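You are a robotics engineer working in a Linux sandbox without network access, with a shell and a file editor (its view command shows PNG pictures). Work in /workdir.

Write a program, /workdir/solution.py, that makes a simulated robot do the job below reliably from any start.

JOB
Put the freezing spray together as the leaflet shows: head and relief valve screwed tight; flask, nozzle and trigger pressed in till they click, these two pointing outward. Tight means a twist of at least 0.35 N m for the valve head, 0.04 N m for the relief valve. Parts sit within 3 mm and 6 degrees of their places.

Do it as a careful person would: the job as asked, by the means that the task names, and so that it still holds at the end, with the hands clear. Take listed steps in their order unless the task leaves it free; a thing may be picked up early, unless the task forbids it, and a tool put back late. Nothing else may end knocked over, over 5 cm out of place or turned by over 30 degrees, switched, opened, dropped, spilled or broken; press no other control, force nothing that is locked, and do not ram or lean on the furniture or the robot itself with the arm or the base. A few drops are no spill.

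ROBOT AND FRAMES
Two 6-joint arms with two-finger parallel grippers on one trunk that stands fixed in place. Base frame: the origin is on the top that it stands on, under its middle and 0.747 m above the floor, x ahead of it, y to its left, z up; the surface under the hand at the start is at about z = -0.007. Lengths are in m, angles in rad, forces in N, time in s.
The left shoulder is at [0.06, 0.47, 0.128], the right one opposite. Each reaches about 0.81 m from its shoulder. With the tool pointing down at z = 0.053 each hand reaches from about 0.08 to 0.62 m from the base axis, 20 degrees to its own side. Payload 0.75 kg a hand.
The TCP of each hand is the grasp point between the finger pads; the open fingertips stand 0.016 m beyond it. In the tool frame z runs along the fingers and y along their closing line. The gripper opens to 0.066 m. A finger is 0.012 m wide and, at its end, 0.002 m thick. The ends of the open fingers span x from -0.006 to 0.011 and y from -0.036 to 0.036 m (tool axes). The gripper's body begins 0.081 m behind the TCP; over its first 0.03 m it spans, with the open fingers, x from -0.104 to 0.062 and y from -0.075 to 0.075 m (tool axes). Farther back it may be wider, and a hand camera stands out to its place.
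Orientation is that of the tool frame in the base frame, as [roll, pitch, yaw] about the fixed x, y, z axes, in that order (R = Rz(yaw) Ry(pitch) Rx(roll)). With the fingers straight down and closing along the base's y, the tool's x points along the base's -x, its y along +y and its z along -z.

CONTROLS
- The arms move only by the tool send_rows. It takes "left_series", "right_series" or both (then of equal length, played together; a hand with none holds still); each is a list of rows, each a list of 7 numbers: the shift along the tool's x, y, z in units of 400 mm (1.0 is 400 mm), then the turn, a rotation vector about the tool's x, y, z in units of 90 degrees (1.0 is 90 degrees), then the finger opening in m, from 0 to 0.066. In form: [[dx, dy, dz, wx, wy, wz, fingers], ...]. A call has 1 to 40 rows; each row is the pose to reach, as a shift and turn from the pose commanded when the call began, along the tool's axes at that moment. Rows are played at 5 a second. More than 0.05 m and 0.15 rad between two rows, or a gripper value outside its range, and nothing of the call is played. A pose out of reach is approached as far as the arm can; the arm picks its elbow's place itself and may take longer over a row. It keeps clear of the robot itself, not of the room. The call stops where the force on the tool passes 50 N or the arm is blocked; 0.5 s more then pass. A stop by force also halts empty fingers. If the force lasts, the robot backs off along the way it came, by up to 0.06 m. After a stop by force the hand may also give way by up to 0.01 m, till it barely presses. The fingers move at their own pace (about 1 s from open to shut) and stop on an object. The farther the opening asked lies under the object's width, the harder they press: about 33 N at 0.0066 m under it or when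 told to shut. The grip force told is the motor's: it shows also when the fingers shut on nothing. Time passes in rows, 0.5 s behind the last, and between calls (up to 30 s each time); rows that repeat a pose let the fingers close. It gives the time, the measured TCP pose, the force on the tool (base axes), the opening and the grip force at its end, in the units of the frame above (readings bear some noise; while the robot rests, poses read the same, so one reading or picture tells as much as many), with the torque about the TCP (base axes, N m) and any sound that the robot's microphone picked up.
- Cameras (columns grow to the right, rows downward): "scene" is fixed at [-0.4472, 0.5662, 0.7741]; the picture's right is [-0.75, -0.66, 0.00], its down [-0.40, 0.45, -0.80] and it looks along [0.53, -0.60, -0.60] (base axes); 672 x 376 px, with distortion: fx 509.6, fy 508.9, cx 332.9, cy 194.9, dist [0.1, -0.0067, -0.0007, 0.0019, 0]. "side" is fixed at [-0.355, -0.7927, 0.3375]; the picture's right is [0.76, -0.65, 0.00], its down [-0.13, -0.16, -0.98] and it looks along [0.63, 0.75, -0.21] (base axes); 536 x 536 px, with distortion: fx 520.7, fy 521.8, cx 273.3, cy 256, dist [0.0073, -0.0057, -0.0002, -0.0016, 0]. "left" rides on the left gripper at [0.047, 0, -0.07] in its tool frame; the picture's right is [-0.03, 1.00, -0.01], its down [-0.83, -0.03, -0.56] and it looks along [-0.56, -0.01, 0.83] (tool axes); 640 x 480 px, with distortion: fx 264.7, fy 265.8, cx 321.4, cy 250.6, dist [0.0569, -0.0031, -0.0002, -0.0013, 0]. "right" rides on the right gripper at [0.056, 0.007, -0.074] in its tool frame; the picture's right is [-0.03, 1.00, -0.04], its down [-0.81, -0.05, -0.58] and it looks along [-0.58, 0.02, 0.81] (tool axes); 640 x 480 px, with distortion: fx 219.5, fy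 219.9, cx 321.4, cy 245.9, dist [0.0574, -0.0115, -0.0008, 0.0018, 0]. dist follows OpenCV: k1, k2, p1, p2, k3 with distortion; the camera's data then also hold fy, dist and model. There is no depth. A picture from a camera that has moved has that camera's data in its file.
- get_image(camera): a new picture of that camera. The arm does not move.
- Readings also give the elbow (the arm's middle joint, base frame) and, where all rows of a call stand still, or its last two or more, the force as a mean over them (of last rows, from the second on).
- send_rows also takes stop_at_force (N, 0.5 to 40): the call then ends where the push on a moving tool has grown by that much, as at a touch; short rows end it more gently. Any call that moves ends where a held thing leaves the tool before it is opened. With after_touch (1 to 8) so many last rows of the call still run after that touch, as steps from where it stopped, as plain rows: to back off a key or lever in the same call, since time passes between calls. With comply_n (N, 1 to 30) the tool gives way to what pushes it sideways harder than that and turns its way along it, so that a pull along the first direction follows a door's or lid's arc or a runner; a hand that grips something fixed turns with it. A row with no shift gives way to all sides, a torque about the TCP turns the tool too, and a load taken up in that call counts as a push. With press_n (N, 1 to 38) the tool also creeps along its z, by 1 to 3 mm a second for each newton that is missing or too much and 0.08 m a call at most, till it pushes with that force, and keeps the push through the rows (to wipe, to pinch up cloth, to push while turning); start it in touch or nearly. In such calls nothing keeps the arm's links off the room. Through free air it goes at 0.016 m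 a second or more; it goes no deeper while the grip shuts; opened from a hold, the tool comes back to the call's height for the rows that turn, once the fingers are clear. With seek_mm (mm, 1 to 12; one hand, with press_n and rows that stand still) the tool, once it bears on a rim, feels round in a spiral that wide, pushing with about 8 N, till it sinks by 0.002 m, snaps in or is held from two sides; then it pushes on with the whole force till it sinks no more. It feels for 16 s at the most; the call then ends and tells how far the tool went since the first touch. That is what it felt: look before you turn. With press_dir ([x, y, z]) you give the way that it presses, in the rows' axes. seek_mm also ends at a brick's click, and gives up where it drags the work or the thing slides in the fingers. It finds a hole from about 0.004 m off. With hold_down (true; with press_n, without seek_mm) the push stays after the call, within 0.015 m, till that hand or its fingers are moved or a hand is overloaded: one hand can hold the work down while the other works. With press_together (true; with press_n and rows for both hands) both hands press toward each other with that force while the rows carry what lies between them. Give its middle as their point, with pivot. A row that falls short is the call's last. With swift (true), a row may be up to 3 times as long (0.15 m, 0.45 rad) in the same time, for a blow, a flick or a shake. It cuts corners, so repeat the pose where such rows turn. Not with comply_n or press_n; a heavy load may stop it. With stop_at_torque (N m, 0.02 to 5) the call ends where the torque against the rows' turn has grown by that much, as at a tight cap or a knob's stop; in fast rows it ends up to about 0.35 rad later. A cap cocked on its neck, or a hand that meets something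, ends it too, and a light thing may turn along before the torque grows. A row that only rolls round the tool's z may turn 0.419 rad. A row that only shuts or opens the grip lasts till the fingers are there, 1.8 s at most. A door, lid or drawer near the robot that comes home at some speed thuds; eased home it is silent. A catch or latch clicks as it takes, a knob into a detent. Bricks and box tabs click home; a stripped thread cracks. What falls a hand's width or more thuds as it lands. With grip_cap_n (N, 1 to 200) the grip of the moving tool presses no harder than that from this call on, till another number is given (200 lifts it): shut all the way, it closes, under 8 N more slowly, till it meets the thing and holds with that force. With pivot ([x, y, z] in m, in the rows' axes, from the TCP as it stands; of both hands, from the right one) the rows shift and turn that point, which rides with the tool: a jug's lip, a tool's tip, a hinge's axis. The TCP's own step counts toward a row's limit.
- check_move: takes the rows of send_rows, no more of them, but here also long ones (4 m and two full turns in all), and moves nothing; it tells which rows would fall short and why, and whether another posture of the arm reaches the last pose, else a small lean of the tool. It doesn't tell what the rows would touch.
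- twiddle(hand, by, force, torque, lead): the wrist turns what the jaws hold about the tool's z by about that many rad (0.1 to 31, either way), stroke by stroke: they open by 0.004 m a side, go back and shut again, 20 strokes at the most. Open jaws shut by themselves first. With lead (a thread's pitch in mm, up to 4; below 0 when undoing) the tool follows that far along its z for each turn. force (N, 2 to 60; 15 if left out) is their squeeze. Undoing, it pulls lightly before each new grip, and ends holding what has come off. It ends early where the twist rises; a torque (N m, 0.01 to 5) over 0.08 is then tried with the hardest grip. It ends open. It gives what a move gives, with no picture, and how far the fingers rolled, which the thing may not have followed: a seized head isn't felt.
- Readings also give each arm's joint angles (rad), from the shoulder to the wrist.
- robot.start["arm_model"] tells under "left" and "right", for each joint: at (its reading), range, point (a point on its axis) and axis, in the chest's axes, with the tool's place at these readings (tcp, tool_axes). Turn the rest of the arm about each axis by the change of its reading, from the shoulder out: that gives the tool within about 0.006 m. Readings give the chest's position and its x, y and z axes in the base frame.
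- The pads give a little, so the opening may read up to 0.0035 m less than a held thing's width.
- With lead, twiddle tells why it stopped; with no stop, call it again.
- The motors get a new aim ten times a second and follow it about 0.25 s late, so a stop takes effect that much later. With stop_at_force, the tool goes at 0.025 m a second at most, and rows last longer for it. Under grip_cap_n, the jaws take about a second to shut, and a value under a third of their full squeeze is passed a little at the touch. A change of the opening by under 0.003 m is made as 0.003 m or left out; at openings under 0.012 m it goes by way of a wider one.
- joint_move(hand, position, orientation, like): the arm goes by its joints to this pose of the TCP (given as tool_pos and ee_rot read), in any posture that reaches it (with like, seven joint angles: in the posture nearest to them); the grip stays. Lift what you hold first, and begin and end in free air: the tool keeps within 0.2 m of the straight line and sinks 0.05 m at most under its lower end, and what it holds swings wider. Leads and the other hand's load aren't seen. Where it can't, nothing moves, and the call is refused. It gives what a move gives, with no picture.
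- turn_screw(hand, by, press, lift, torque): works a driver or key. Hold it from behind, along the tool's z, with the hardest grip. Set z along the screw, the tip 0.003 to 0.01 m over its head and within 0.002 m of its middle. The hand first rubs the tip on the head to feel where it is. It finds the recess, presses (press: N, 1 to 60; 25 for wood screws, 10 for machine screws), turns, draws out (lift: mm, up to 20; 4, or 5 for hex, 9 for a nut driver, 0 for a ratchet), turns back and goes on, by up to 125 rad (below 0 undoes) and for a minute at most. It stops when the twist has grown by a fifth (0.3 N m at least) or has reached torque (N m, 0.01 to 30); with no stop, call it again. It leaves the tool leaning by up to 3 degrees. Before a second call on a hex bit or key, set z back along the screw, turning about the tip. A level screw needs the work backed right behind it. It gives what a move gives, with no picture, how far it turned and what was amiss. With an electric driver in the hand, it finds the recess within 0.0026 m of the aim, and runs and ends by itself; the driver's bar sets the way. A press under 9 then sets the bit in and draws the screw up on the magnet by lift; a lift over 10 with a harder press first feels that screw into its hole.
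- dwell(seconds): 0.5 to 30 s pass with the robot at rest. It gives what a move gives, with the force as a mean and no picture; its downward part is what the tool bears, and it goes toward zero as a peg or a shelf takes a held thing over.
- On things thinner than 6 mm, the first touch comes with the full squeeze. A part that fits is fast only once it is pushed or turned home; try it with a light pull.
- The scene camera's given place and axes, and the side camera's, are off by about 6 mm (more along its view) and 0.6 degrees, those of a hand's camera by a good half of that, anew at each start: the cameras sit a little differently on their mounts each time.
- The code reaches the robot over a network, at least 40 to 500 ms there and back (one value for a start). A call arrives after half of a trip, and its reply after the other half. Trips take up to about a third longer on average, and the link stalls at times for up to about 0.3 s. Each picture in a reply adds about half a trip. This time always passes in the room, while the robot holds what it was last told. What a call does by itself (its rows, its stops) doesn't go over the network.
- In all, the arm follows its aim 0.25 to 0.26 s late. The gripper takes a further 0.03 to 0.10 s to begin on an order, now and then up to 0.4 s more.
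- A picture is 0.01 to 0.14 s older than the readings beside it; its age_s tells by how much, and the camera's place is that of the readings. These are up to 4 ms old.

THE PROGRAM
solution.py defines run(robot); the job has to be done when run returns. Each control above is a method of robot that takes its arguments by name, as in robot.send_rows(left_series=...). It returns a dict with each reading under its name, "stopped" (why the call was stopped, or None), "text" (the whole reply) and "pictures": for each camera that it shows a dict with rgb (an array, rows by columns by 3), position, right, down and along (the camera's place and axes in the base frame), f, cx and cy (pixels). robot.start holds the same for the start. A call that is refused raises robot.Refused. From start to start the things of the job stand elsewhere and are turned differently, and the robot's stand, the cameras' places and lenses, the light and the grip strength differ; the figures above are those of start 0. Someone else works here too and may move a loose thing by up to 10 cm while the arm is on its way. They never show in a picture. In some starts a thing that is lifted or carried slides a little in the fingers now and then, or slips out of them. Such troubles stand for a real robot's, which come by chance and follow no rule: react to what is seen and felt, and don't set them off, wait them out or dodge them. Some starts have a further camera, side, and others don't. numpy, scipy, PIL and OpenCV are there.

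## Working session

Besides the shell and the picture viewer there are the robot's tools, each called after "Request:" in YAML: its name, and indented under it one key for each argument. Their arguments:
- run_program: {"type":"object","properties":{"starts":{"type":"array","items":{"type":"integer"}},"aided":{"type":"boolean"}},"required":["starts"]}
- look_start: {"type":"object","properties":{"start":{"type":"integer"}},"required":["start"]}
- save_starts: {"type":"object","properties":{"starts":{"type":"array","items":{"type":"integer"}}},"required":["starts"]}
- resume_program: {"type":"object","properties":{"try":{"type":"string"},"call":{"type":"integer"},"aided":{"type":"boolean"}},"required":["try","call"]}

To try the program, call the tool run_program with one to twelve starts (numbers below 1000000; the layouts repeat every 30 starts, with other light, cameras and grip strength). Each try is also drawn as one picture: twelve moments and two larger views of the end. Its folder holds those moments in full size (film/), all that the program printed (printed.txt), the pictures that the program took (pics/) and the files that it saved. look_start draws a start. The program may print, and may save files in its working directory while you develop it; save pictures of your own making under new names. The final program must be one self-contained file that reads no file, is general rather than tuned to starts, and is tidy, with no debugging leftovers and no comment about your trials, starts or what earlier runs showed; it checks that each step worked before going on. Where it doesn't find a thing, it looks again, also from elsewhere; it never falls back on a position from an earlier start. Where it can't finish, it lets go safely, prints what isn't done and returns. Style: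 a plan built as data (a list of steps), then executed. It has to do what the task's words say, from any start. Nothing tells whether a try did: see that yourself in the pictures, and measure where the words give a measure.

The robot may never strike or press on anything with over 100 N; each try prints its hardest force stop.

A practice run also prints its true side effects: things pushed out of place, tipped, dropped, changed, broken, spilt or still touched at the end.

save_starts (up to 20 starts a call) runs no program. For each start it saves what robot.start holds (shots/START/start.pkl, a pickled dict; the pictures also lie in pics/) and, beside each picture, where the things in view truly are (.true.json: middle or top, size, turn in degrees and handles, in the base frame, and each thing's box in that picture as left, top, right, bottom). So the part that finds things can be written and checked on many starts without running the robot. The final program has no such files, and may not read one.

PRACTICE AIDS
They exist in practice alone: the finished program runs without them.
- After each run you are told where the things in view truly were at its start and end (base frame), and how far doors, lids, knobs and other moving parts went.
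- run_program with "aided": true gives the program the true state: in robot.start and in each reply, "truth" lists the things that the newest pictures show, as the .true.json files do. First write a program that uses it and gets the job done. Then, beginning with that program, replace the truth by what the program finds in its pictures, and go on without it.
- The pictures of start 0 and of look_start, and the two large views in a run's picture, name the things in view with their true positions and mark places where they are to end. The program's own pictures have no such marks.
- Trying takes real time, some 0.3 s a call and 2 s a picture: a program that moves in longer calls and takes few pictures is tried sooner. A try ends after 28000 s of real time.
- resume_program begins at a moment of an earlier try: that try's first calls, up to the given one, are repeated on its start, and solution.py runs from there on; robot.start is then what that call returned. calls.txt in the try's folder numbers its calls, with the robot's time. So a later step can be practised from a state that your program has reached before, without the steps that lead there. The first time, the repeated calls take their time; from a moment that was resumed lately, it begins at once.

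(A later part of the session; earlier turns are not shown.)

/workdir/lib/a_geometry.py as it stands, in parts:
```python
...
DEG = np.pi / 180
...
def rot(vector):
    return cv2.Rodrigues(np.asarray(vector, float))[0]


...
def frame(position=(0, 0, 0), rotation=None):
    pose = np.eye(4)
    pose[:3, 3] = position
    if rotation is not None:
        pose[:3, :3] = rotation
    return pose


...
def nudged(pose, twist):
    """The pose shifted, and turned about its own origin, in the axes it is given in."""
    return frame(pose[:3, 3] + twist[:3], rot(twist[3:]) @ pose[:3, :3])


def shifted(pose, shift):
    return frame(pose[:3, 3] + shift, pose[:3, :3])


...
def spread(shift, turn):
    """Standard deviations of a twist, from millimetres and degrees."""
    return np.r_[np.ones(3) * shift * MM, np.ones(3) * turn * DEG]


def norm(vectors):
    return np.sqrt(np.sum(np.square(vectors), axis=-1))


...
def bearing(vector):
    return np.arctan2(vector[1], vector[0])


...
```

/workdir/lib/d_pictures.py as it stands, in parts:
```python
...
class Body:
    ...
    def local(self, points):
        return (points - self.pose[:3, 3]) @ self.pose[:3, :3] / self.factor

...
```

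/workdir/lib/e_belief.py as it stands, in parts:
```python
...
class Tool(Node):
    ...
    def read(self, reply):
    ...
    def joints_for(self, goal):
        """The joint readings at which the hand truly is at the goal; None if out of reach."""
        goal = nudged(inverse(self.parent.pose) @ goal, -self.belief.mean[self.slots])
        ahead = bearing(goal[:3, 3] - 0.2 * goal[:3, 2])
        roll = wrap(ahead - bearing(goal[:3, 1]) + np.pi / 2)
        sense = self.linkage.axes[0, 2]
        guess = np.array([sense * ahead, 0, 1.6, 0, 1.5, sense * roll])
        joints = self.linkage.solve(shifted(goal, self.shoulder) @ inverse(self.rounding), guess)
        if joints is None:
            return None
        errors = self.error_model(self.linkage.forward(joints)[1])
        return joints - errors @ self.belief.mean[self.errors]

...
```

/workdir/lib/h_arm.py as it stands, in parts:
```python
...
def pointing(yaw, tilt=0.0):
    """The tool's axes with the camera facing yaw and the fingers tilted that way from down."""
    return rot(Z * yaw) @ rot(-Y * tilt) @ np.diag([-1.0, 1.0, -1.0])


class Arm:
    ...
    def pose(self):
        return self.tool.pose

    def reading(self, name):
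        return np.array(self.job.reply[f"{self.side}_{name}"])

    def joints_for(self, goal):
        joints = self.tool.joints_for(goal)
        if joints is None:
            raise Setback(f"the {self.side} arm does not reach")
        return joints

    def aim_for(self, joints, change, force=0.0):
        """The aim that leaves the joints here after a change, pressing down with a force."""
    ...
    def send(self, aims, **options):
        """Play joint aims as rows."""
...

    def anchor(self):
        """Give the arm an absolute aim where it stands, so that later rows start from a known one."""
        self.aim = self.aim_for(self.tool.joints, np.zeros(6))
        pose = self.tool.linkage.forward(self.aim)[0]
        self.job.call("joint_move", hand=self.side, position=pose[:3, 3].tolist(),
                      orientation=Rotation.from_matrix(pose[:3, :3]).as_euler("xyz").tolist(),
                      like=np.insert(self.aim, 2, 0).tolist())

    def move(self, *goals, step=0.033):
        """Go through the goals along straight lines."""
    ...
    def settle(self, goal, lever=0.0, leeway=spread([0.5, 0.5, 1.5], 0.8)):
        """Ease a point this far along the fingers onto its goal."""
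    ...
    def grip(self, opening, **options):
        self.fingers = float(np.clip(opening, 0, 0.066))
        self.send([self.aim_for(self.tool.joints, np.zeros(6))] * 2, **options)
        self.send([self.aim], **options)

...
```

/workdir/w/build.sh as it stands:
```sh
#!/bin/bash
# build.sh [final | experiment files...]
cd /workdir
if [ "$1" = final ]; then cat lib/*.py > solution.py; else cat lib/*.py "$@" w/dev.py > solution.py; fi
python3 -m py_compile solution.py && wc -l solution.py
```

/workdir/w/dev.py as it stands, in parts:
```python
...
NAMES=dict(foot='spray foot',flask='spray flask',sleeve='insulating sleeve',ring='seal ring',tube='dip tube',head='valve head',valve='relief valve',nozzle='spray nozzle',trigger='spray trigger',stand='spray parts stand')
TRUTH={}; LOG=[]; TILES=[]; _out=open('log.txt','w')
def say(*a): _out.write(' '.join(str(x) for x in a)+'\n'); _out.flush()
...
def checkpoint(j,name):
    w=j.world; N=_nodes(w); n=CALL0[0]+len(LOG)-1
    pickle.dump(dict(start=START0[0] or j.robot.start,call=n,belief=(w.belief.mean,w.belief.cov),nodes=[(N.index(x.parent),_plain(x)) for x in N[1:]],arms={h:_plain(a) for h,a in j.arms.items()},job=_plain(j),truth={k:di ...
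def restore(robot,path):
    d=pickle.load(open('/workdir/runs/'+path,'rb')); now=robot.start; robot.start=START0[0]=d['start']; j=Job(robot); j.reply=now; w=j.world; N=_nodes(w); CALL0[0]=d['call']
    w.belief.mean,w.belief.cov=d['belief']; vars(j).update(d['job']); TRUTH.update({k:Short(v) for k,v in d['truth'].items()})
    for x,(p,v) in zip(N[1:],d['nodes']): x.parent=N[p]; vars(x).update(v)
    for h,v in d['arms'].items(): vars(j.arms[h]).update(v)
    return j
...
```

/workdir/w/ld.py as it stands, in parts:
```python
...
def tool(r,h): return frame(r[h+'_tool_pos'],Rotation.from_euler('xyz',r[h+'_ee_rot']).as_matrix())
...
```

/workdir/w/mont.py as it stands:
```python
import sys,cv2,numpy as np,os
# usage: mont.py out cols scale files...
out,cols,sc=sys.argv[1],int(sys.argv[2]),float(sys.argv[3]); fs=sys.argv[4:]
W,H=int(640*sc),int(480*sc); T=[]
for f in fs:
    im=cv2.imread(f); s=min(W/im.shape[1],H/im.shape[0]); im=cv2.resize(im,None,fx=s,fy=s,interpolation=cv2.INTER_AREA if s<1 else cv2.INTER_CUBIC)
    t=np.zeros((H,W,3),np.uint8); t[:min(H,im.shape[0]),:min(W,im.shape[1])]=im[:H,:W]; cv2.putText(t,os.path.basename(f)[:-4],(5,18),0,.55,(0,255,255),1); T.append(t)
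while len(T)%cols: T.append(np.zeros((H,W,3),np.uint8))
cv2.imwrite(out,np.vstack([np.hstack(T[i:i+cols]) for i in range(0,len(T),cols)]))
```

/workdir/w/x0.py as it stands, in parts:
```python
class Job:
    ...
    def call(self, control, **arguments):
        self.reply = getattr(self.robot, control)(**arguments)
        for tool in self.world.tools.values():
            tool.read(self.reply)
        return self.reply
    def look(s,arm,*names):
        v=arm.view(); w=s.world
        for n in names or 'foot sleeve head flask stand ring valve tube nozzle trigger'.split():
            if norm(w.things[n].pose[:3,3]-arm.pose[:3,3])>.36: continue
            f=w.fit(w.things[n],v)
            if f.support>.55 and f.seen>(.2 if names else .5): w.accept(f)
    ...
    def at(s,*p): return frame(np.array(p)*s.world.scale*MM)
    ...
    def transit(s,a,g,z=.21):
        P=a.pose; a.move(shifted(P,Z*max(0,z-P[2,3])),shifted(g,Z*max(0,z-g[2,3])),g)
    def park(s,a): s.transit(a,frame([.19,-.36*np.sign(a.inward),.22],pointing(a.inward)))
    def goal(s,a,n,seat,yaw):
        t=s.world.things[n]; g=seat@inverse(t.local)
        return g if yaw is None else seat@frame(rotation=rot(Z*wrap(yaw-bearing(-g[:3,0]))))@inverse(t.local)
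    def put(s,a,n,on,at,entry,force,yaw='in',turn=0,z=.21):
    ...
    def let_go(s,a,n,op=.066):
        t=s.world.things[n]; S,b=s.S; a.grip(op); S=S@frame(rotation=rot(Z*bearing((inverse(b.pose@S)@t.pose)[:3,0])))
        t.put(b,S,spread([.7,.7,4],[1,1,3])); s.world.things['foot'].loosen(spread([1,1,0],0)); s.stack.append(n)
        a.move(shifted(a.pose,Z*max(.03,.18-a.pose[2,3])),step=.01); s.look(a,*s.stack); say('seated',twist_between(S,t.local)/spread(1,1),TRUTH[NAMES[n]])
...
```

```bash
cd /workdir && python3 - <<'E'
import re
p='lib/e_belief.py'; s=open(p).read()
s=s.replace('''        sense = self.linkage.axes[0, 2]
        guess = np.array([sense * ahead, 0, 1.6, 0, 1.5, sense * roll])''','''        sense, tilt = self.linkage.axes[0, 2], np.arctan2(norm(goal[:2, 2]), -goal[2, 2])
        guess = np.array([sense * ahead, 0, 1.6 + 0.7 * tilt, 0, 1.5 - 1.7 * tilt, sense * roll])''')
open(p,'w').write(s)
p='lib/h_arm.py'; s=open(p).read()
s=s.replace('''    def anchor(self):
        """Give the arm an absolute aim where it stands, so that later rows start from a known one."""
        self.aim = self.aim_for(self.tool.joints, np.zeros(6))
''','''    def anchor(self, joints=None):
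        """Give the arm an absolute aim where it stands, so that later rows start from a known one."""
        joints = self.tool.joints if joints is None else joints
        self.aim = self.aim_for(joints, joints - self.tool.joints)
''')
open(p,'w').write(s)
E
cat > w/x1.py <<'E'
def tr(j,*ns): j.robot.get_image(camera='side'); say([TRUTH[NAMES[n]] for n in ns or 'foot flask sleeve head'.split()])
def run(robot):
    j=restore(robot,'015_start0/ck_head.pkl'); A,B=j.arms['left'],j.arms['right']; w=j.world; T=w.things
    j.S=j.at(0,0,116.7),T['flask']; j.let_go(A,'head'); j.park(A)
    yaw=bearing(T['flask'].pose[:3,3]-A.tool.shoulder)
    G=lambda back,z=0: frame((T['flask'].pose@j.at(0,0,74))[:3,3]+Z*z,pointing(yaw,85*DEG))@frame([0,0,-back])
    A.anchor(A.joints_for(G(.1,.12))); j.look(A,*j.stack); say(A.tool.joints-A.aim)
    A.move(G(.08)); j.look(A,*j.stack); say((A.tool.joints-A.aim)*1000); A.settle(G(.05)); j.look(A,*j.stack); A.move(G(0),step=.01); A.settle(G(0));  j.look(A,*j.stack); tr(j); A.grip(0); j.look(A,*j.stack); tr(j); say(A.bias*1000)
    checkpoint(j,'hold')
    H=lambda y: frame((T['head'].pose@j.at(0,0,26))[:3,3],pointing(B.inward+y))@frame([-.003,0,0])
    j.transit(B,shifted(H(0),Z*.06)); j.look(B,*j.stack); B.move(shifted(H(1.5),Z*.05)); B.settle(shifted(H(1.5),Z*.04)); j.look(B,*j.stack); B.settle(H(1.5)); j.look(B,*j.stack)
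    checkpoint(j,'over'); B.grip(0); tr(j)
    for i in range(6):
        r=j.call('send_rows',right_series=[[0,0,0,0,0,.125*min(k,4)/1.5708,0] for k in range(1,7)]); tr(j); say((B.tool.joints)*1000)
E
w/build.sh w/x0.py w/x1.py
```

```text
1062 solution.py
```

Request:
resume_program:
  try: "015_start0"
  call: 337
  aided: true

```text
start 0: the program ran to its end; ended at 443 s after 38 calls; force stops 1, the hardest at 50 N; side effects: w cryo grip is still touched; w cryo head is still touched; picture: runs/016_start0/film.png
truly, at the start (base frame, m): spray foot middle [0.134, -0.01, 0.006], turned -97.0 degrees; insulating sleeve middle [0.205, 0.312, 0.031], turned -121.0 degrees; seal ring middle [0.104, -0.141, 0.011]; dip tube middle [0.171, -0.178, 0.057], turned -103.0 degrees; spray flask middle [0.213, 0.189, 0.056], turned -133.0 degrees; valve head middle [0.148, 0.131, 0.018], turned -88.0 degrees; relief valve middle [0.07, -0.227, 0.017], turned -145.0 degrees; spray nozzle middle [0.074, -0.296, 0.041], turned -100.0 degrees; spray trigger middle [0.15, -0.296, 0.037], turned 80.0 degrees; drying beads tub middle [0.449, -0.695, 0.038], turned -134.0 degrees; spray parts stand middle [0.123, -0.22, 0.045], turned -100.0 degrees
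truly, at the end (base frame, m): spray foot middle [0.135, -0.009, 0.006], turned -97.0 degrees; insulating sleeve middle [0.135, -0.009, 0.057], turned -123.0 degrees; seal ring middle [0.136, -0.008, 0.108]; spray flask middle [0.135, -0.009, 0.065], turned -136.0 degrees; valve head middle [0.135, -0.009, 0.141], turned -88.0 degrees; relief valve middle [0.07, -0.227, 0.017], turned -145.0 degrees; spray nozzle middle [0.074, -0.296, 0.041], turned -100.0 degrees; spray trigger middle [0.15, -0.297, 0.037], turned 80.0 degrees; spray parts stand middle [0.123, -0.221, 0.045], turned -100.0 degrees; leaflet middle [0.443, 0.026, 0.123], turned -84.0 degrees
CRASH (reply["stopped"])
<run_path>.Setback: stopped in row 4 (right hand): the force on the tool passed its limit at 50 N (the readings are from after the stop); the commanded pose is now the measured one

39 calls, 52 s, cpu 3 s
```

```bash
cd /workdir && cat runs/016_start0/log.txt | cut -c1-260
```

```text
  1 t395.8  {left: 2} [136.5 -13.2 148.6] F [-2.0, 13.5, -8.3] T [-0.39, -0.04, 0.0] op66.0 g0.1
  2 t396.6  {left: 1} [136.5 -13.2 148.6] F [-2.0, 13.9, -8.3] T [-0.4, -0.06, 0.01] op66.0 g0.0
  3 t398.4  {left: 6} [137.1 -14.1 182.1] F [-3.2, 20.6, -8.8] T [-0.41, 0.04, -0.02] op66.0 g0.0
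    fit 4l foot sup0.76 seen0.42 len383 m0.6 [ 0.   0.6 -0.1  0.1 -0.   0. ]
    fit 4l flask sup0.00 seen0.00 len2 m0.0 [0. 0. 0. 0. 0. 0.]
    fit 4l sleeve sup0.62 seen0.55 len250 m0.7 [ 0.   0.1  0.6 -0.1  0.1 -0. ]
    fit 4l ring sup0.01 seen0.07 len41 m0.0 [ 0.  0.  0. -0.  0.  0.]
    fit 4l head sup0.94 seen1.00 len773 m0.8 [ 0.1  0.  -0.4  0.8  0.1 -0.3]
seated [-0.1  0.  -0.4 -0.5  0.5 -0.2] <head [0.135, -0.01, 0.141] y-88.0 t0 z[0.117, 0.166]>
  5 t402.9  {left: 16} [193.6 358.1 218.6] F [4.2, -4.3, 3.4] T [-0.14, -0.18, 0.01] op66.0 g0.1
  6 t406.3 joint_movel {position: [0.118, 0.09, 0.206], orientation: [2.561, 1.476, 1.13], like: [1.407, -0.287, 0.0, 2.639, -0.035, -0.702, -0.028]} [119.2  90.  205.1] F [2.1, -0.8, 9.2] T [0.42, 0.02, -0.03] op66.0 g0.1
    fit 7l head sup0.75 seen0.79 len451 m1.4 [ 0.6  1.1  1.3  0.1 -0.1 -0.2]
[-0.  0. -0. -0.  0.  0.]
  8 t408.5  {left: 6} [123.   67.3  82.8] F [-0.8, 9.1, 9.1] T [0.43, 0.08, -0.05] op66.0 g0.1
    fit 9l foot sup0.84 seen0.29 len296 m1.3 [-0.  -0.1  0.4  0.3  0.  -0. ]
    fit 9l flask sup0.83 seen0.22 len97 m1.8 [-0.  -0.8 -0.7  0.  -0.  -0. ]
    fit 9l sleeve sup0.81 seen0.71 len432 m3.6 [ 0.1 -0.6 -1.6  0.2  0.1  0.1]
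    fit 9l ring sup0.34 seen0.27 len101 m1.1 [ 0.1 -0.4 -0.2 -0.2  0.1 -0.1]
    fit 9l head sup0.79 seen0.77 len228 m1.5 [ 0.  -0.6 -0.8  0.1 -0.1  0. ]
[ 1.3  7.7 -0.6  3.9 13.2  0.7]
  10 t410.4  {left: 4} [126.9  36.1  83.9] F [-1.5, 10.5, 6.0] T [-0.39, -0.03, 0.08] op66.0 g0.1
  11 t411.4  {left: 2} [127.3  37.6  81.8] F [3.0, -6.7, -3.9] T [0.37, 0.06, -0.1] op66.0 g0.1
  12 t412.5  {left: 2} [125.9  36.9  82.3] F [1.9, -8.0, -3.2] T [0.43, 0.08, -0.06] op66.0 g0.2
  13 t413.5  {left: 2} [126.6  38.9  82.2] F [-0.4, -9.0, -3.7] T [0.47, 0.06, 0.13] op66.0 g0.0
  14 t414.5  {left: 2} [126.4  40.1  81.5] F [0.1, -8.2, -2.5] T [0.43, 0.1, 0.02] op66.0 g0.0
  15 t415.6  {left: 2} [126.4  40.1  81.5] F [-1.8, 3.2, -0.3] T [-0.03, 0.07, 0.04] op66.0 g0.0
  16 t416.6  {left: 2} [126.4  40.3  79.8] F [-0.7, 1.9, -4.8] T [-0.42, -0.03, -0.06] op66.0 g0.0
  17 t417.7  {left: 2} [127.1  40.5  79.5] F [-0.4, -1.0, -3.6] T [0.31, 0.01, 0.03] op66.0 g0.0
  18 t418.7  {left: 2} [127.1  40.5  79.8] F [1.8, -4.5, -3.9] T [0.47, 0.02, -0.07] op66.0 g0.1
    fit 19l foot sup0.85 seen0.26 len308 m1.2 [ 0.   0.6  0.4  0.  -0.   0. ]
    fit 19l flask sup0.80 seen0.21 len113 m1.2 [-0.  -0.4 -0.3  0.  -0.  -0. ]
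    fit 19l sleeve sup0.73 seen0.72 len509 m1.8 [ 0.1 -0.3 -0.5  0.   0.1  0. ]
    fit 19l ring sup0.61 seen0.25 len115 m2.4 [ 0.3 -0.6 -0.3 -0.7 -0.2 -0.3]
    fit 19l head sup0.75 seen0.75 len250 m0.4 [-0.   0.1 -0.1 -0.1 -0.1 -0. ]
  20 t421.2  {left: 7} [134.7  -8.5  76.6] F [-1.5, 11.9, 6.1] T [-0.41, -0.03, 0.03] op66.0 g0.0
  21 t422.2  {left: 2} [134.6  -8.4  77.2] F [0.8, -3.6, -0.6] T [0.44, 0.0, -0.07] op66.0 g0.1
  22 t423.2  {left: 2} [133.7  -8.5  76.2] F [-1.3, -3.7, -6.5] T [-0.34, -0.05, 0.08] op66.0 g0.1
  23 t424.2  {left: 2} [135.8  -8.3  76.5] F [0.8, -5.2, -5.1] T [0.17, 0.06, 0.1] op66.0 g0.1
  24 t425.3  {left: 2} [134.7  -8.6  76.8] F [0.6, 1.0, 1.2] T [0.45, 0.05, -0.06] op66.0 g0.0
  25 t426.3  {left: 2} [134.5  -8.6  76.8] F [1.5, -2.4, -0.6] T [0.43, 0.03, -0.1] op66.0 g0.0
    fit 26l foot sup0.45 seen0.19 len436 m1.2 [-0.4 -0.5 -0.  -0.   0.   0. ]
    fit 26l flask sup0.69 seen0.16 len135 m1.0 [-0.1 -0.3 -0.4 -0.  -0.   0. ]
    fit 26l sleeve sup0.45 seen0.71 len770 m1.2 [-0.2 -0.3 -0.5 -0.   0.1  0. ]
    fit 26l ring sup0.57 seen0.19 len156 m2.3 [ 0.9 -0.7 -0.5 -0.2 -0.  -0.2]
    fit 26l head sup0.75 seen0.68 len309 m0.8 [-0.1 -0.4 -0.1 -0.  -0.1 -0. ]
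[<foot [0.135, -0.009, 0.006] y-97.0 t0 z[-0.007, 0.019]>, <flask [0.135, -0.009, 0.065] y-136.0 t0 z[0.001, 0.128]>, <sleeve [0.136, -0.009, 0.056] y-123.0 t0 z[0.019, 0.094]>, <head [0.135, -0.01, 0.141] y-88.0 t0 z[0.117, 0.166]>]
  28 t428.6  {left: 2} [134.1  -8.8  77.6] F [1.4, -1.2, 0.5] T [-0.13, -0.03, -0.09] op52.0 g32.9
  29 t429.4  {left: 1} [134.1  -8.8  77.6] F [0.8, -2.2, -0.4] T [-0.16, 0.01, -0.11] op52.0 g32.9
    fit 30l foot sup0.79 seen0.08 len96 m2.7 [-0.2  0.1 -1.1 -0.1  0.   0. ]
    fit 30l flask sup0.64 seen0.17 len145 m0.7 [-0.  -0.1 -0.2 -0.  -0.   0. ]
    fit 30l sleeve sup0.45 seen0.73 len822 m1.0 [-0.1 -0.2 -0.   0.  -0.1  0. ]
    fit 30l ring sup0.47 seen0.20 len161 m1.9 [ 0.4 -0.3 -0.3 -0.3 -0.1 -0.2]
    fit 30l head sup0.80 seen0.68 len310 m0.9 [ 0.  -0.1 -0.1 -0.  -0.2 -0. ]
[<foot [0.135, -0.009, 0.006] y-97.0 t0 z[-0.007, 0.019]>, <flask [0.135, -0.009, 0.065] y-136.0 t0 z[0.001, 0.128]>, <sleeve [0.135, -0.009, 0.057] y-122.0 t0 z[0.019, 0.094]>, <head [0.135, -0.01, 0.141] y-88.0 t0 z[0.117, 0.166]>]
[-0.5  0.2 -6.7 -0.5  4.8  1.2]
CHECKPOINT hold 368
  32 t433.7  {right: 15} [142.8 -22.1 217.6] F [-1.2, -12.2, -3.3] T [-0.36, 0.15, 0.04] op30.4 g0.1
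    fit 33r foot sup0.75 seen0.41 len263 m0.6 [ 0.6 -0.3  0.2 -0.1 -0.1 -0. ]
    fit 33r sleeve sup0.62 seen0.27 len73 m0.5 [-0.1 -0.   0.3 -0.1 -0.1 -0. ]
    fit 33r head sup0.87 seen1.00 len477 m1.1 [ 0.2 -0.4  0.7  0.2  0.  -0. ]
  34 t438.6  {right: 19} [140.4 -21.3 196. ] F [1.9, 6.6, 7.3] T [-0.38, 0.12, -0.02] op30.4 g0.0
  35 t439.9  {right: 3} [139.5 -22.2 183.3] F [0.8, 6.1, 6.6] T [-0.4, 0.09, 0.0] op30.4 g0.1
  36 t440.9  {right: 2} [139.6 -21.3 183.1] F [2.5, 14.5, 4.0] T [-0.37, 0.15, -0.01] op30.4 g0.0
    fit 37r foot sup0.85 seen0.34 len261 m0.7 [ 0.5  0.1  0.3 -0.1 -0.2 -0. ]
    fit 37r flask sup0.00 seen0.00 len2 m0.0 [0. 0. 0. 0. 0. 0.]
    fit 37r sleeve sup0.54 seen0.35 len109 m0.9 [-0.1 -0.   0.2  0.  -0.2 -0. ]
    fit 37r ring sup0.00 seen0.08 len37 m0.0 [0. 0. 0. 0. 0. 0.]
    fit 37r head sup0.86 seen0.87 len507 m1.5 [ 0.4 -0.1  0.6 -0.   0.4  0. ]
  38 t443.0  {right: 4} [139.7 -21.9 183.2] F [2.9, 11.1, 7.5] T [-0.37, 0.05, -0.02] op30.4 g0.2 stops so far: 1, the hardest at 50 N stopped in row 4 (right hand): the force on the tool passed its limit at 50 N (the readings are from after the stop); the com
Traceback (most recent call last):
  File "solution.py", line 1055, in run
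    try: _run(Spy(robot))
         ~~~~^^^^^^^^^^^^
  File "solution.py", line 986, in run
    j.transit(B,shifted(H(0),Z*.06)); j.look(B,*j.stack); B.move(shifted(H(1.5),Z*.05)); B.settle(shifted(H(1.5),Z*.04)); j.look(B,*j.stack); B.settle(H(1.5)); j.look(B,*j.stack)
                                                                                                                                              ~~~~~~~~^^^^^^^^
  File "solution.py", line 889, in settle
    self.move(goal, step=0.02)
    ~~~~~~~~~^^^^^^^^^^^^^^^^^
  File "solution.py", line 871, in move
    self.send(aims + aims[-1:] * 2)
    ~~~~~~~~~^^^^^^^^^^^^^^^^^^^^^^
  File "solution.py", line 850, in send
    raise Setback(reply["stopped"])
<run_path>.Setback: stopped in row 4 (right hand): the force on the tool passed its limit at 50 N (the readings are from after the stop); the commanded pose is now the measured one

## CRASH (reply["stopped"])
<run_path>.Setback: stopped in row 4 (right hand): the force on the tool passed its limit at 50 N (the readings are from after the stop); the commanded pose is now the measured one

## 39 calls, 52 s, cpu 3 s
```

```bash
cd /workdir && cat > w/x1.py <<'E'
def tr(j,*ns): j.robot.get_image(camera='side'); say([TRUTH[NAMES[n]] for n in ns or 'foot flask sleeve head'.split()])
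def run(robot):
    j=restore(robot,'016_start0/ck_hold.pkl'); A,B=j.arms['left'],j.arms['right']; w=j.world; T=w.things
    H=lambda y: frame((T['head'].pose@j.at(0,0,26))[:3,3],pointing(B.inward+y))@frame([-.003,0,0])
    B.fingers=.066; j.transit(B,shifted(H(0),Z*.06)); j.look(B,*j.stack); B.move(shifted(H(1.5),Z*.05)); B.settle(shifted(H(1.5),Z*.04)); j.look(B,*j.stack); B.settle(H(1.5)); j.look(B,*j.stack)
    checkpoint(j,'over'); B.grip(0); tr(j)
    for i in range(6):
        r=j.call('send_rows',right_series=[[0,0,0,0,0,.125*min(k,4)/1.5708,0] for k in range(1,7)],pivot=[.003,0,0]); tr(j); say((B.tool.joints)*1000)
E
w/build.sh w/x0.py w/x1.py; ls runs/016_start0/pics/*.png
```

```text
1056 solution.py
runs/016_start0/pics/387_left.png
runs/016_start0/pics/391_left.png
runs/016_start0/pics/393_left.png
runs/016_start0/pics/403_left.png
runs/016_start0/pics/410_left.png
runs/016_start0/pics/411_side.png
runs/016_start0/pics/415_left.png
runs/016_start0/pics/416_side.png
runs/016_start0/pics/418_right.png
runs/016_start0/pics/422_right.png
```

Request:
resume_program:
  try: "016_start0"
  call: 368
  aided: true

```text
start 0: the program ran to its end; ended at 467 s after 31 calls; force stops 0; side effects: w cryo grip is still touched; w cryo head is still touched; picture: runs/017_start0/film.png
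truly, at the start (base frame, m): spray foot middle [0.134, -0.01, 0.006], turned -97.0 degrees; insulating sleeve middle [0.205, 0.312, 0.031], turned -121.0 degrees; seal ring middle [0.104, -0.141, 0.011]; dip tube middle [0.171, -0.178, 0.057], turned -103.0 degrees; spray flask middle [0.213, 0.189, 0.056], turned -133.0 degrees; valve head middle [0.148, 0.131, 0.018], turned -88.0 degrees; relief valve middle [0.07, -0.227, 0.017], turned -145.0 degrees; spray nozzle middle [0.074, -0.296, 0.041], turned -100.0 degrees; spray trigger middle [0.15, -0.296, 0.037], turned 80.0 degrees; drying beads tub middle [0.449, -0.695, 0.038], turned -134.0 degrees; spray parts stand middle [0.123, -0.22, 0.045], turned -100.0 degrees
truly, at the end (base frame, m): spray foot middle [0.135, -0.009, 0.006], turned -97.0 degrees; insulating sleeve middle [0.135, -0.009, 0.057], turned -123.0 degrees; seal ring middle [0.136, -0.008, 0.108]; spray flask middle [0.135, -0.009, 0.065], turned -136.0 degrees; valve head middle [0.135, -0.008, 0.144], turned 100.0 degrees; relief valve middle [0.07, -0.227, 0.017], turned -145.0 degrees; spray nozzle middle [0.074, -0.296, 0.041], turned -100.0 degrees; spray trigger middle [0.15, -0.297, 0.037], turned 80.0 degrees; spray parts stand middle [0.123, -0.221, 0.045], turned -100.0 degrees; leaflet middle [0.443, 0.026, 0.123], turned -84.0 degrees
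32 calls, 69 s, cpu 1 s
```

```bash
cd /workdir && awk '/CHECKPOINT/,0' runs/017_start0/log.txt | cut -c1-260; python3 w/mont.py w/a.png 3 0.8 $(ls runs/016_start0/pics/*left.png | tail -5) $(ls runs/017_start0/pics/*side.png | tail -1)
```

```text
CHECKPOINT over 384
  17 t453.6  {right: 2} [140.9 -21.1 144.7] F [-0.2, -3.0, 0.1] T [0.18, -0.19, -0.01] op50.4 g32.8
  18 t454.4  {right: 1} [140.9 -21.1 144.7] F [-1.0, -3.2, -0.4] T [0.19, -0.12, 0.01] op50.4 g32.5
[<foot [0.135, -0.009, 0.006] y-97.0 t0 z[-0.007, 0.019]>, <flask [0.135, -0.009, 0.065] y-136.0 t0 z[0.001, 0.128]>, <sleeve [0.135, -0.009, 0.057] y-123.0 t0 z[0.019, 0.094]>, <head [0.135, -0.01, 0.141] y-88.0 t0 z[0.117, 0.166]>]
  20 t456.4  {right: 6, pivot: [0.003, 0.0, 0.0]} [140.9 -20.1 146.3] F [-1.0, -5.4, -0.7] T [-0.38, -0.02, 0.07] op50.4 g32.8
[<foot [0.135, -0.009, 0.006] y-97.0 t0 z[-0.007, 0.019]>, <flask [0.135, -0.009, 0.065] y-136.0 t0 z[0.001, 0.128]>, <sleeve [0.135, -0.009, 0.057] y-123.0 t0 z[0.019, 0.094]>, <head [0.135, -0.01, 0.143] y-117.0 t0 z[0.118, 0.167]>]
[ 1388.   387.  1309.    14.  1491. -1162.]
  22 t458.4  {right: 6, pivot: [0.003, 0.0, 0.0]} [141.1 -19.2 148.2] F [-2.7, -15.6, -4.1] T [-0.17, -0.03, 0.03] op50.4 g32.9
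[<foot [0.135, -0.009, 0.006] y-97.0 t0 z[-0.007, 0.019]>, <flask [0.135, -0.009, 0.065] y-136.0 t0 z[0.001, 0.128]>, <sleeve [0.135, -0.009, 0.057] y-123.0 t0 z[0.019, 0.094]>, <head [0.134, -0.009, 0.145] y-145.0 t1 z[0.12, 0.169]>]
[1388.  387. 1302.   14. 1492. -663.]
  24 t460.5  {right: 6, pivot: [0.003, 0.0, 0.0]} [143.2 -18.3 149. ] F [-2.6, -12.4, -3.2] T [-0.15, 0.09, 0.04] op50.4 g32.5
[<foot [0.135, -0.009, 0.006] y-97.0 t0 z[-0.007, 0.019]>, <flask [0.135, -0.009, 0.065] y-136.0 t0 z[0.001, 0.128]>, <sleeve [0.135, -0.009, 0.057] y-123.0 t0 z[0.019, 0.094]>, <head [0.135, -0.009, 0.145] y-174.0 t1 z[0.121, 0.17]>]
[1382.  389. 1295.   16. 1496. -164.]
  26 t462.5  {right: 6, pivot: [0.003, 0.0, 0.0]} [144.  -18.3 148.8] F [-0.2, -0.3, 1.9] T [-0.4, 0.07, 0.07] op50.4 g32.8
[<foot [0.135, -0.009, 0.006] y-97.0 t0 z[-0.007, 0.019]>, <flask [0.135, -0.009, 0.065] y-136.0 t0 z[0.001, 0.128]>, <sleeve [0.135, -0.009, 0.057] y-123.0 t0 z[0.019, 0.094]>, <head [0.135, -0.009, 0.145] y157.0 t1 z[0.12, 0.17]>]
[1381.  391. 1295.   14. 1496.  330.]
  28 t464.6  {right: 6, pivot: [0.003, 0.0, 0.0]} [144.8 -18.5 148.7] F [-0.2, 0.5, 2.9] T [-0.22, 0.07, 0.03] op50.4 g32.7
[<foot [0.135, -0.009, 0.006] y-97.0 t0 z[-0.007, 0.019]>, <flask [0.135, -0.009, 0.065] y-136.0 t0 z[0.001, 0.128]>, <sleeve [0.135, -0.009, 0.057] y-123.0 t0 z[0.019, 0.094]>, <head [0.135, -0.008, 0.145] y129.0 t0 z[0.121, 0.17]>]
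[1379.  391. 1295.   14. 1494.  829.]
  30 t466.6  {right: 6, pivot: [0.003, 0.0, 0.0]} [145.4 -19.5 147.3] F [1.4, 4.8, 3.8] T [-0.31, 0.14, 0.03] op50.4 g32.8
[<foot [0.135, -0.009, 0.006] y-97.0 t0 z[-0.007, 0.019]>, <flask [0.135, -0.009, 0.065] y-136.0 t0 z[0.001, 0.128]>, <sleeve [0.135, -0.009, 0.057] y-123.0 t0 z[0.019, 0.094]>, <head [0.135, -0.008, 0.144] y100.0 t0 z[0.119, 0.168]>]
[1377.  391. 1300.   14. 1494. 1325.]
## 32 calls, 69 s, cpu 1 s
```

View /workdir/w/a.png

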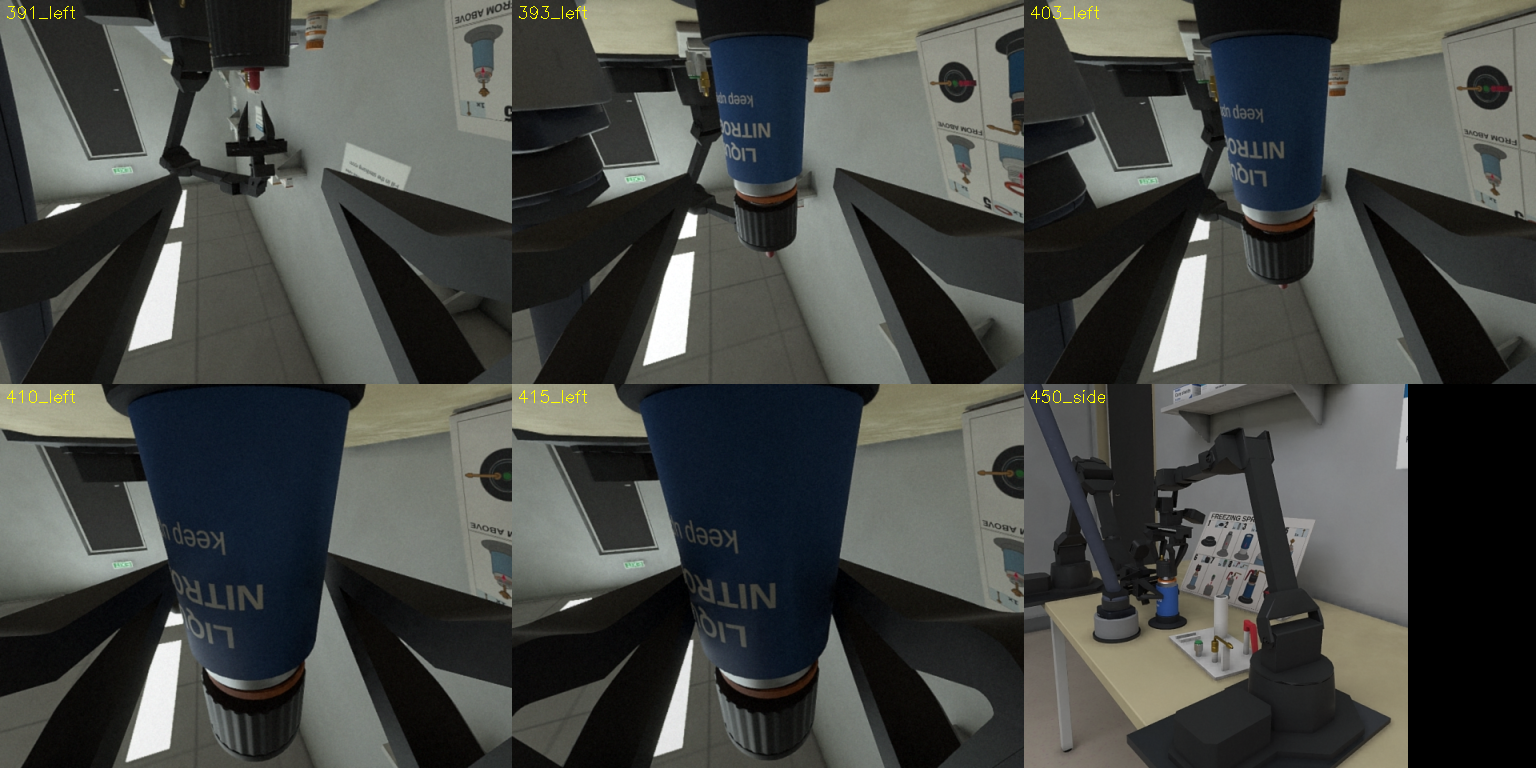

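```bash
cd /workdir && cat > w/x1.py <<'E'
def tr(j,*ns): j.robot.get_image(camera='side'); say([TRUTH[NAMES[n]] for n in ns or 'flask sleeve head'.split()])
def run(robot):
    j=restore(robot,'016_start0/ck_hold.pkl'); A,B=j.arms['left'],j.arms['right']; w=j.world; T=w.things
    H=lambda y: frame((T['head'].pose@j.at(0,0,30))[:3,3],pointing(y*DEG))@frame([-.003,0,0])
    B.fingers=.066; j.transit(B,shifted(H(25),Z*.06)); j.look(B,*j.stack); B.settle(shifted(H(25),Z*.04)); j.look(B,*j.stack); 
    for i in range(12):
        B.settle(H(25),leeway=spread([.8,.8,1.5],1)); B.grip(0); P=B.pose@frame([.003,0,0]); dn=B.joints_for(shifted(B.pose,-Z*.005))-B.tool.joints
        aims=[B.aim_for(B.joints_for(nudged(P,np.r_[0,0,0,0,0,-a*DEG])@frame([-.003,0,0])),dn,6) for a in [0,0,*np.linspace(0,100,16),100,100]]
        try: B.send(aims,stop_at_torque=.45)
        except Setback as e: say('STOP',e); tr(j); break
        T['head'].put(T['flask'],T['head'].local@frame(rotation=rot(-Z*100*DEG)),spread([.2,.2,1],[.3,.3,4])); j.look(A,'head'); tr(j); say(T['head'].local[:3,3]*1000)
        B.grip(.064); B.move(H(25))
    checkpoint(j,'tight')
E
w/build.sh w/x0.py w/x1.py
```

```text
1061 solution.py
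```

Request:
resume_program:
  try: "016_start0"
  call: 368
  aided: true

```text
start 0: the program ran to its end; ended at 646 s after 115 calls; force stops 0; side effects: w cryo grip is still touched; picture: runs/018_start0/film.png
truly, at the start (base frame, m): spray foot middle [0.134, -0.01, 0.006], turned -97.0 degrees; insulating sleeve middle [0.205, 0.312, 0.031], turned -121.0 degrees; seal ring middle [0.104, -0.141, 0.011]; dip tube middle [0.171, -0.178, 0.057], turned -103.0 degrees; spray flask middle [0.213, 0.189, 0.056], turned -133.0 degrees; valve head middle [0.148, 0.131, 0.018], turned -88.0 degrees; relief valve middle [0.07, -0.227, 0.017], turned -145.0 degrees; spray nozzle middle [0.074, -0.296, 0.041], turned -100.0 degrees; spray trigger middle [0.15, -0.296, 0.037], turned 80.0 degrees; drying beads tub middle [0.449, -0.695, 0.038], turned -134.0 degrees; spray parts stand middle [0.123, -0.22, 0.045], turned -100.0 degrees
truly, at the end (base frame, m): spray foot middle [0.136, -0.008, 0.006], turned -99.0 degrees; insulating sleeve middle [0.136, -0.009, 0.057], turned -123.0 degrees; seal ring middle [0.137, -0.007, 0.108]; spray flask middle [0.136, -0.008, 0.065], turned -137.0 degrees; valve head middle [0.135, -0.008, 0.135], turned 158.0 degrees; relief valve middle [0.07, -0.227, 0.017], turned -145.0 degrees; spray nozzle middle [0.074, -0.296, 0.041], turned -100.0 degrees; spray trigger middle [0.15, -0.297, 0.037], turned 80.0 degrees; spray parts stand middle [0.123, -0.221, 0.045], turned -100.0 degrees; leaflet middle [0.443, 0.026, 0.123], turned -84.0 degrees
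116 calls, 594 s, cpu 4 s
```

```bash
cd /workdir && grep -E "stop_at|STOP|^\[|l head|Trace|Error" runs/018_start0/log.txt | cut -c1-300
```

```text
  12 t450.2  {right: 20, stop_at_torque: 0.45} [143.6 -22.8 146.9] F [3.0, 12.4, 14.1] T [-0.08, 0.25, 0.09] op50.8 g32.8
    fit 13l head sup0.91 seen0.67 len310 m1.7 [ 0.1  0.6 -0.7 -0.3 -0.3 -0.4]
[<flask [0.135, -0.009, 0.065] y-136.0 t0 z[0.001, 0.128]>, <sleeve [0.135, -0.009, 0.057] y-123.0 t0 z[0.019, 0.094]>, <head [0.135, -0.009, 0.141] y173.0 t0 z[0.116, 0.165]>]
[ -0.2   0.1 114.9]
  22 t467.5  {right: 20, stop_at_torque: 0.45} [143.7 -22.6 145.1] F [3.7, 10.8, 16.7] T [-0.4, 0.03, 0.11] op50.4 g32.3
    fit 23l head sup0.92 seen0.66 len310 m1.9 [-0.   0.7 -0.6 -0.5 -0.1 -0.4]
[<flask [0.135, -0.009, 0.065] y-136.0 t0 z[0.001, 0.128]>, <sleeve [0.135, -0.009, 0.057] y-123.0 t0 z[0.019, 0.094]>, <head [0.135, -0.009, 0.14] y74.0 t0 z[0.116, 0.165]>]
[ -0.3   0.  114.7]
  33 t487.0  {right: 20, stop_at_torque: 0.45} [143.8 -22.2 146.2] F [3.6, 12.2, 15.5] T [0.06, -0.31, 0.1] op50.0 g32.6
    fit 34l head sup0.91 seen0.65 len309 m1.2 [ 0.1  0.3 -0.8 -0.2  0.  -0.2]
[<flask [0.135, -0.009, 0.065] y-136.0 t0 z[0.001, 0.128]>, <sleeve [0.135, -0.009, 0.057] y-123.0 t0 z[0.019, 0.094]>, <head [0.135, -0.009, 0.14] y-26.0 t0 z[0.115, 0.164]>]
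[ -0.4   0.  114.1]
  41 t502.2  {right: 20, stop_at_torque: 0.45} [143.9 -23.  145.6] F [1.6, 7.5, 14.5] T [0.18, -0.19, 0.14] op50.0 g32.8
    fit 42l head sup0.91 seen0.63 len305 m1.4 [ 0.1  0.4 -0.4 -0.3  0.  -0.3]
[<flask [0.135, -0.008, 0.065] y-136.0 t0 z[0.001, 0.128]>, <sleeve [0.135, -0.009, 0.057] y-123.0 t0 z[0.019, 0.094]>, <head [0.135, -0.008, 0.139] y-125.0 t0 z[0.115, 0.164]>]
[ -0.6   0.  114. ]
  49 t519.0  {right: 20, stop_at_torque: 0.45} [143.9 -22.4 144.6] F [1.3, 4.7, 12.2] T [0.27, -0.09, 0.1] op50.4 g32.9
    fit 50l head sup0.90 seen0.65 len312 m1.6 [ 0.1  0.4 -1.2 -0.2 -0.  -0.2]
[<flask [0.135, -0.008, 0.065] y-136.0 t0 z[0.001, 0.128]>, <sleeve [0.135, -0.009, 0.057] y-123.0 t0 z[0.019, 0.094]>, <head [0.135, -0.008, 0.138] y134.0 t0 z[0.114, 0.163]>]
[ -0.7  -0.  113.2]
  59 t537.1  {right: 20, stop_at_torque: 0.45} [144.  -22.1 144.2] F [1.2, 3.6, 10.1] T [0.49, -0.11, 0.08] op50.4 g33.2
    fit 60l head sup0.91 seen0.65 len313 m1.0 [ 0.   0.2 -0.9 -0.1  0.  -0.1]
[<flask [0.135, -0.008, 0.065] y-136.0 t0 z[0.001, 0.128]>, <sleeve [0.135, -0.009, 0.057] y-123.0 t0 z[0.019, 0.094]>, <head [0.135, -0.008, 0.138] y34.0 t0 z[0.113, 0.162]>]
[ -0.7  -0.  112.5]
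  68 t555.4  {right: 20, stop_at_torque: 0.45} [144.  -22.9 143.9] F [2.9, 6.8, 14.9] T [-0.03, -0.05, 0.03] op50.8 g33.2
    fit 69l head sup0.92 seen0.67 len320 m0.9 [ 0.   0.2 -0.8 -0.  -0.1  0. ]
[<flask [0.135, -0.008, 0.065] y-137.0 t0 z[0.001, 0.128]>, <sleeve [0.136, -0.009, 0.057] y-123.0 t0 z[0.019, 0.094]>, <head [0.135, -0.008, 0.137] y-66.0 t0 z[0.113, 0.162]>]
[ -0.8  -0.1 111.9]
  77 t572.1  {right: 20, stop_at_torque: 0.45} [144.  -21.8 142.7] F [3.3, 6.9, 16.4] T [0.3, 0.07, 0.05] op50.8 g33.2
    fit 78l head sup0.91 seen0.67 len322 m1.2 [ 0.1  0.3 -0.8 -0.1 -0.  -0.1]
[<flask [0.136, -0.008, 0.065] y-137.0 t0 z[0.001, 0.128]>, <sleeve [0.136, -0.009, 0.057] y-123.0 t0 z[0.019, 0.094]>, <head [0.136, -0.008, 0.137] y-166.0 t0 z[0.112, 0.161]>]
[ -0.9  -0.1 111.4]
  85 t589.3  {right: 20, stop_at_torque: 0.45} [144.5 -23.4 142.3] F [2.2, 5.8, 14.4] T [0.13, -0.01, 0.11] op50.8 g32.7
    fit 86l head sup0.90 seen0.66 len316 m0.6 [ 0.   0.  -0.7 -0.  -0.1  0. ]
[<flask [0.136, -0.008, 0.065] y-137.0 t0 z[0.001, 0.128]>, <sleeve [0.136, -0.009, 0.057] y-123.0 t0 z[0.019, 0.094]>, <head [0.136, -0.008, 0.136] y96.0 t0 z[0.112, 0.161]>]
[ -0.9  -0.1 110.8]
  93 t604.6  {right: 20, stop_at_torque: 0.45} [144.2 -22.9 141.8] F [2.4, 15.6, 17.0] T [-0.29, 0.09, 0.08] op50.4 g32.4
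    fit 94l head sup0.90 seen0.65 len313 m0.6 [-0.   0.1 -0.6  0.1  0.   0.1]
[<flask [0.136, -0.008, 0.065] y-137.0 t0 z[0.001, 0.128]>, <sleeve [0.136, -0.009, 0.057] y-123.0 t0 z[0.019, 0.094]>, <head [0.136, -0.008, 0.136] y-2.0 t0 z[0.111, 0.16]>]
[ -0.9  -0.1 110.3]
  101 t621.0  {right: 20, stop_at_torque: 0.45} [143.9 -22.  141.2] F [-0.1, 1.4, 8.5] T [0.34, -0.19, 0.08] op49.6 g32.3
    fit 102l head sup0.92 seen0.61 len302 m0.5 [ 0.   0.  -0.4  0.1  0.1  0. ]
[<flask [0.136, -0.008, 0.065] y-137.0 t0 z[0.001, 0.128]>, <sleeve [0.136, -0.009, 0.057] y-123.0 t0 z[0.019, 0.094]>, <head [0.136, -0.008, 0.135] y-102.0 t0 z[0.111, 0.16]>]
[ -0.9  -0.1 109.9]
  110 t638.9  {right: 20, stop_at_torque: 0.45} [144.2 -22.1 139.9] F [0.3, 3.1, 11.2] T [0.23, -0.41, 0.12] op50.0 g33.2
    fit 111l head sup0.90 seen0.62 len305 m0.5 [ 0.1  0.1 -0.4 -0.  -0.  -0. ]
[<flask [0.136, -0.008, 0.065] y-137.0 t0 z[0.001, 0.128]>, <sleeve [0.136, -0.009, 0.057] y-123.0 t0 z[0.019, 0.094]>, <head [0.136, -0.008, 0.135] y158.0 t0 z[0.11, 0.159]>]
[ -1.   -0.  109.6]
```

```bash
cd /workdir && grep CHECKP runs/018_start0/log.txt; cat > w/x1.py <<'E'
def tr(j,*ns): j.robot.get_image(camera='side'); say([TRUTH[NAMES[n]] for n in ns or 'flask sleeve head'.split()])
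def run(robot):
    j=restore(robot,'018_start0/ck_tight.pkl'); A,B=j.arms['left'],j.arms['right']; w=j.world; T=w.things
    H=lambda y: frame((T['head'].pose@j.at(0,0,30))[:3,3],pointing(y*DEG))@frame([-.003,0,0])
    for i in range(3):
        B.settle(H(25),leeway=spread([.8,.8,1.5],1)); B.grip(0); P=B.pose@frame([.003,0,0]); dn=B.joints_for(shifted(B.pose,-Z*.005))-B.tool.joints
        for k in range(10):
            aims=[B.aim_for(B.joints_for(nudged(P,np.r_[0,0,0,0,0,-a*DEG])@frame([-.003,0,0])),dn,6) for a in 10*k+np.array([5,10,10])]
            B.send(aims); say('lag',(B.aim-B.tool.joints)[5]/DEG)
            if k%3==0 or B.reading('wrist_torque')[2]>.2: tr(j)
            if B.reading('wrist_torque')[2]>.75: return
        B.grip(.064); B.move(H(25))
E
w/build.sh w/x0.py w/x1.py
```

```text
CHECKPOINT tight 483
1060 solution.py
```

Request:
resume_program:
  try: "018_start0"
  call: 483
  aided: true

```text
start 0: the program ran to its end; ended at 677 s after 29 calls; force stops 0; side effects: w cryo grip is still touched; w cryo head is still touched; picture: runs/019_start0/film.png
truly, at the start (base frame, m): spray foot middle [0.134, -0.01, 0.006], turned -97.0 degrees; insulating sleeve middle [0.205, 0.312, 0.031], turned -121.0 degrees; seal ring middle [0.104, -0.141, 0.011]; dip tube middle [0.171, -0.178, 0.057], turned -103.0 degrees; spray flask middle [0.213, 0.189, 0.056], turned -133.0 degrees; valve head middle [0.148, 0.131, 0.018], turned -88.0 degrees; relief valve middle [0.07, -0.227, 0.017], turned -145.0 degrees; spray nozzle middle [0.074, -0.296, 0.041], turned -100.0 degrees; spray trigger middle [0.15, -0.296, 0.037], turned 80.0 degrees; drying beads tub middle [0.449, -0.695, 0.038], turned -134.0 degrees;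 spray parts stand middle [0.123, -0.22, 0.045], turned -100.0 degrees
truly, at the end (base frame, m): spray foot middle [0.135, -0.008, 0.006], turned -104.0 degrees; insulating sleeve middle [0.135, -0.009, 0.057], turned -123.0 degrees; seal ring middle [0.137, -0.008, 0.108]; spray flask middle [0.135, -0.008, 0.065], turned -142.0 degrees; valve head middle [0.135, -0.008, 0.134], turned 59.0 degrees; relief valve middle [0.07, -0.227, 0.017], turned -145.0 degrees; spray nozzle middle [0.074, -0.296, 0.041], turned -100.0 degrees; spray trigger middle [0.15, -0.297, 0.037], turned 80.0 degrees; spray parts stand middle [0.123, -0.221, 0.045], turned -100.0 degrees; leaflet middle [0.443, 0.026, 0.123], turned -84.0 degrees
30 calls, 166 s, cpu 1 s
```

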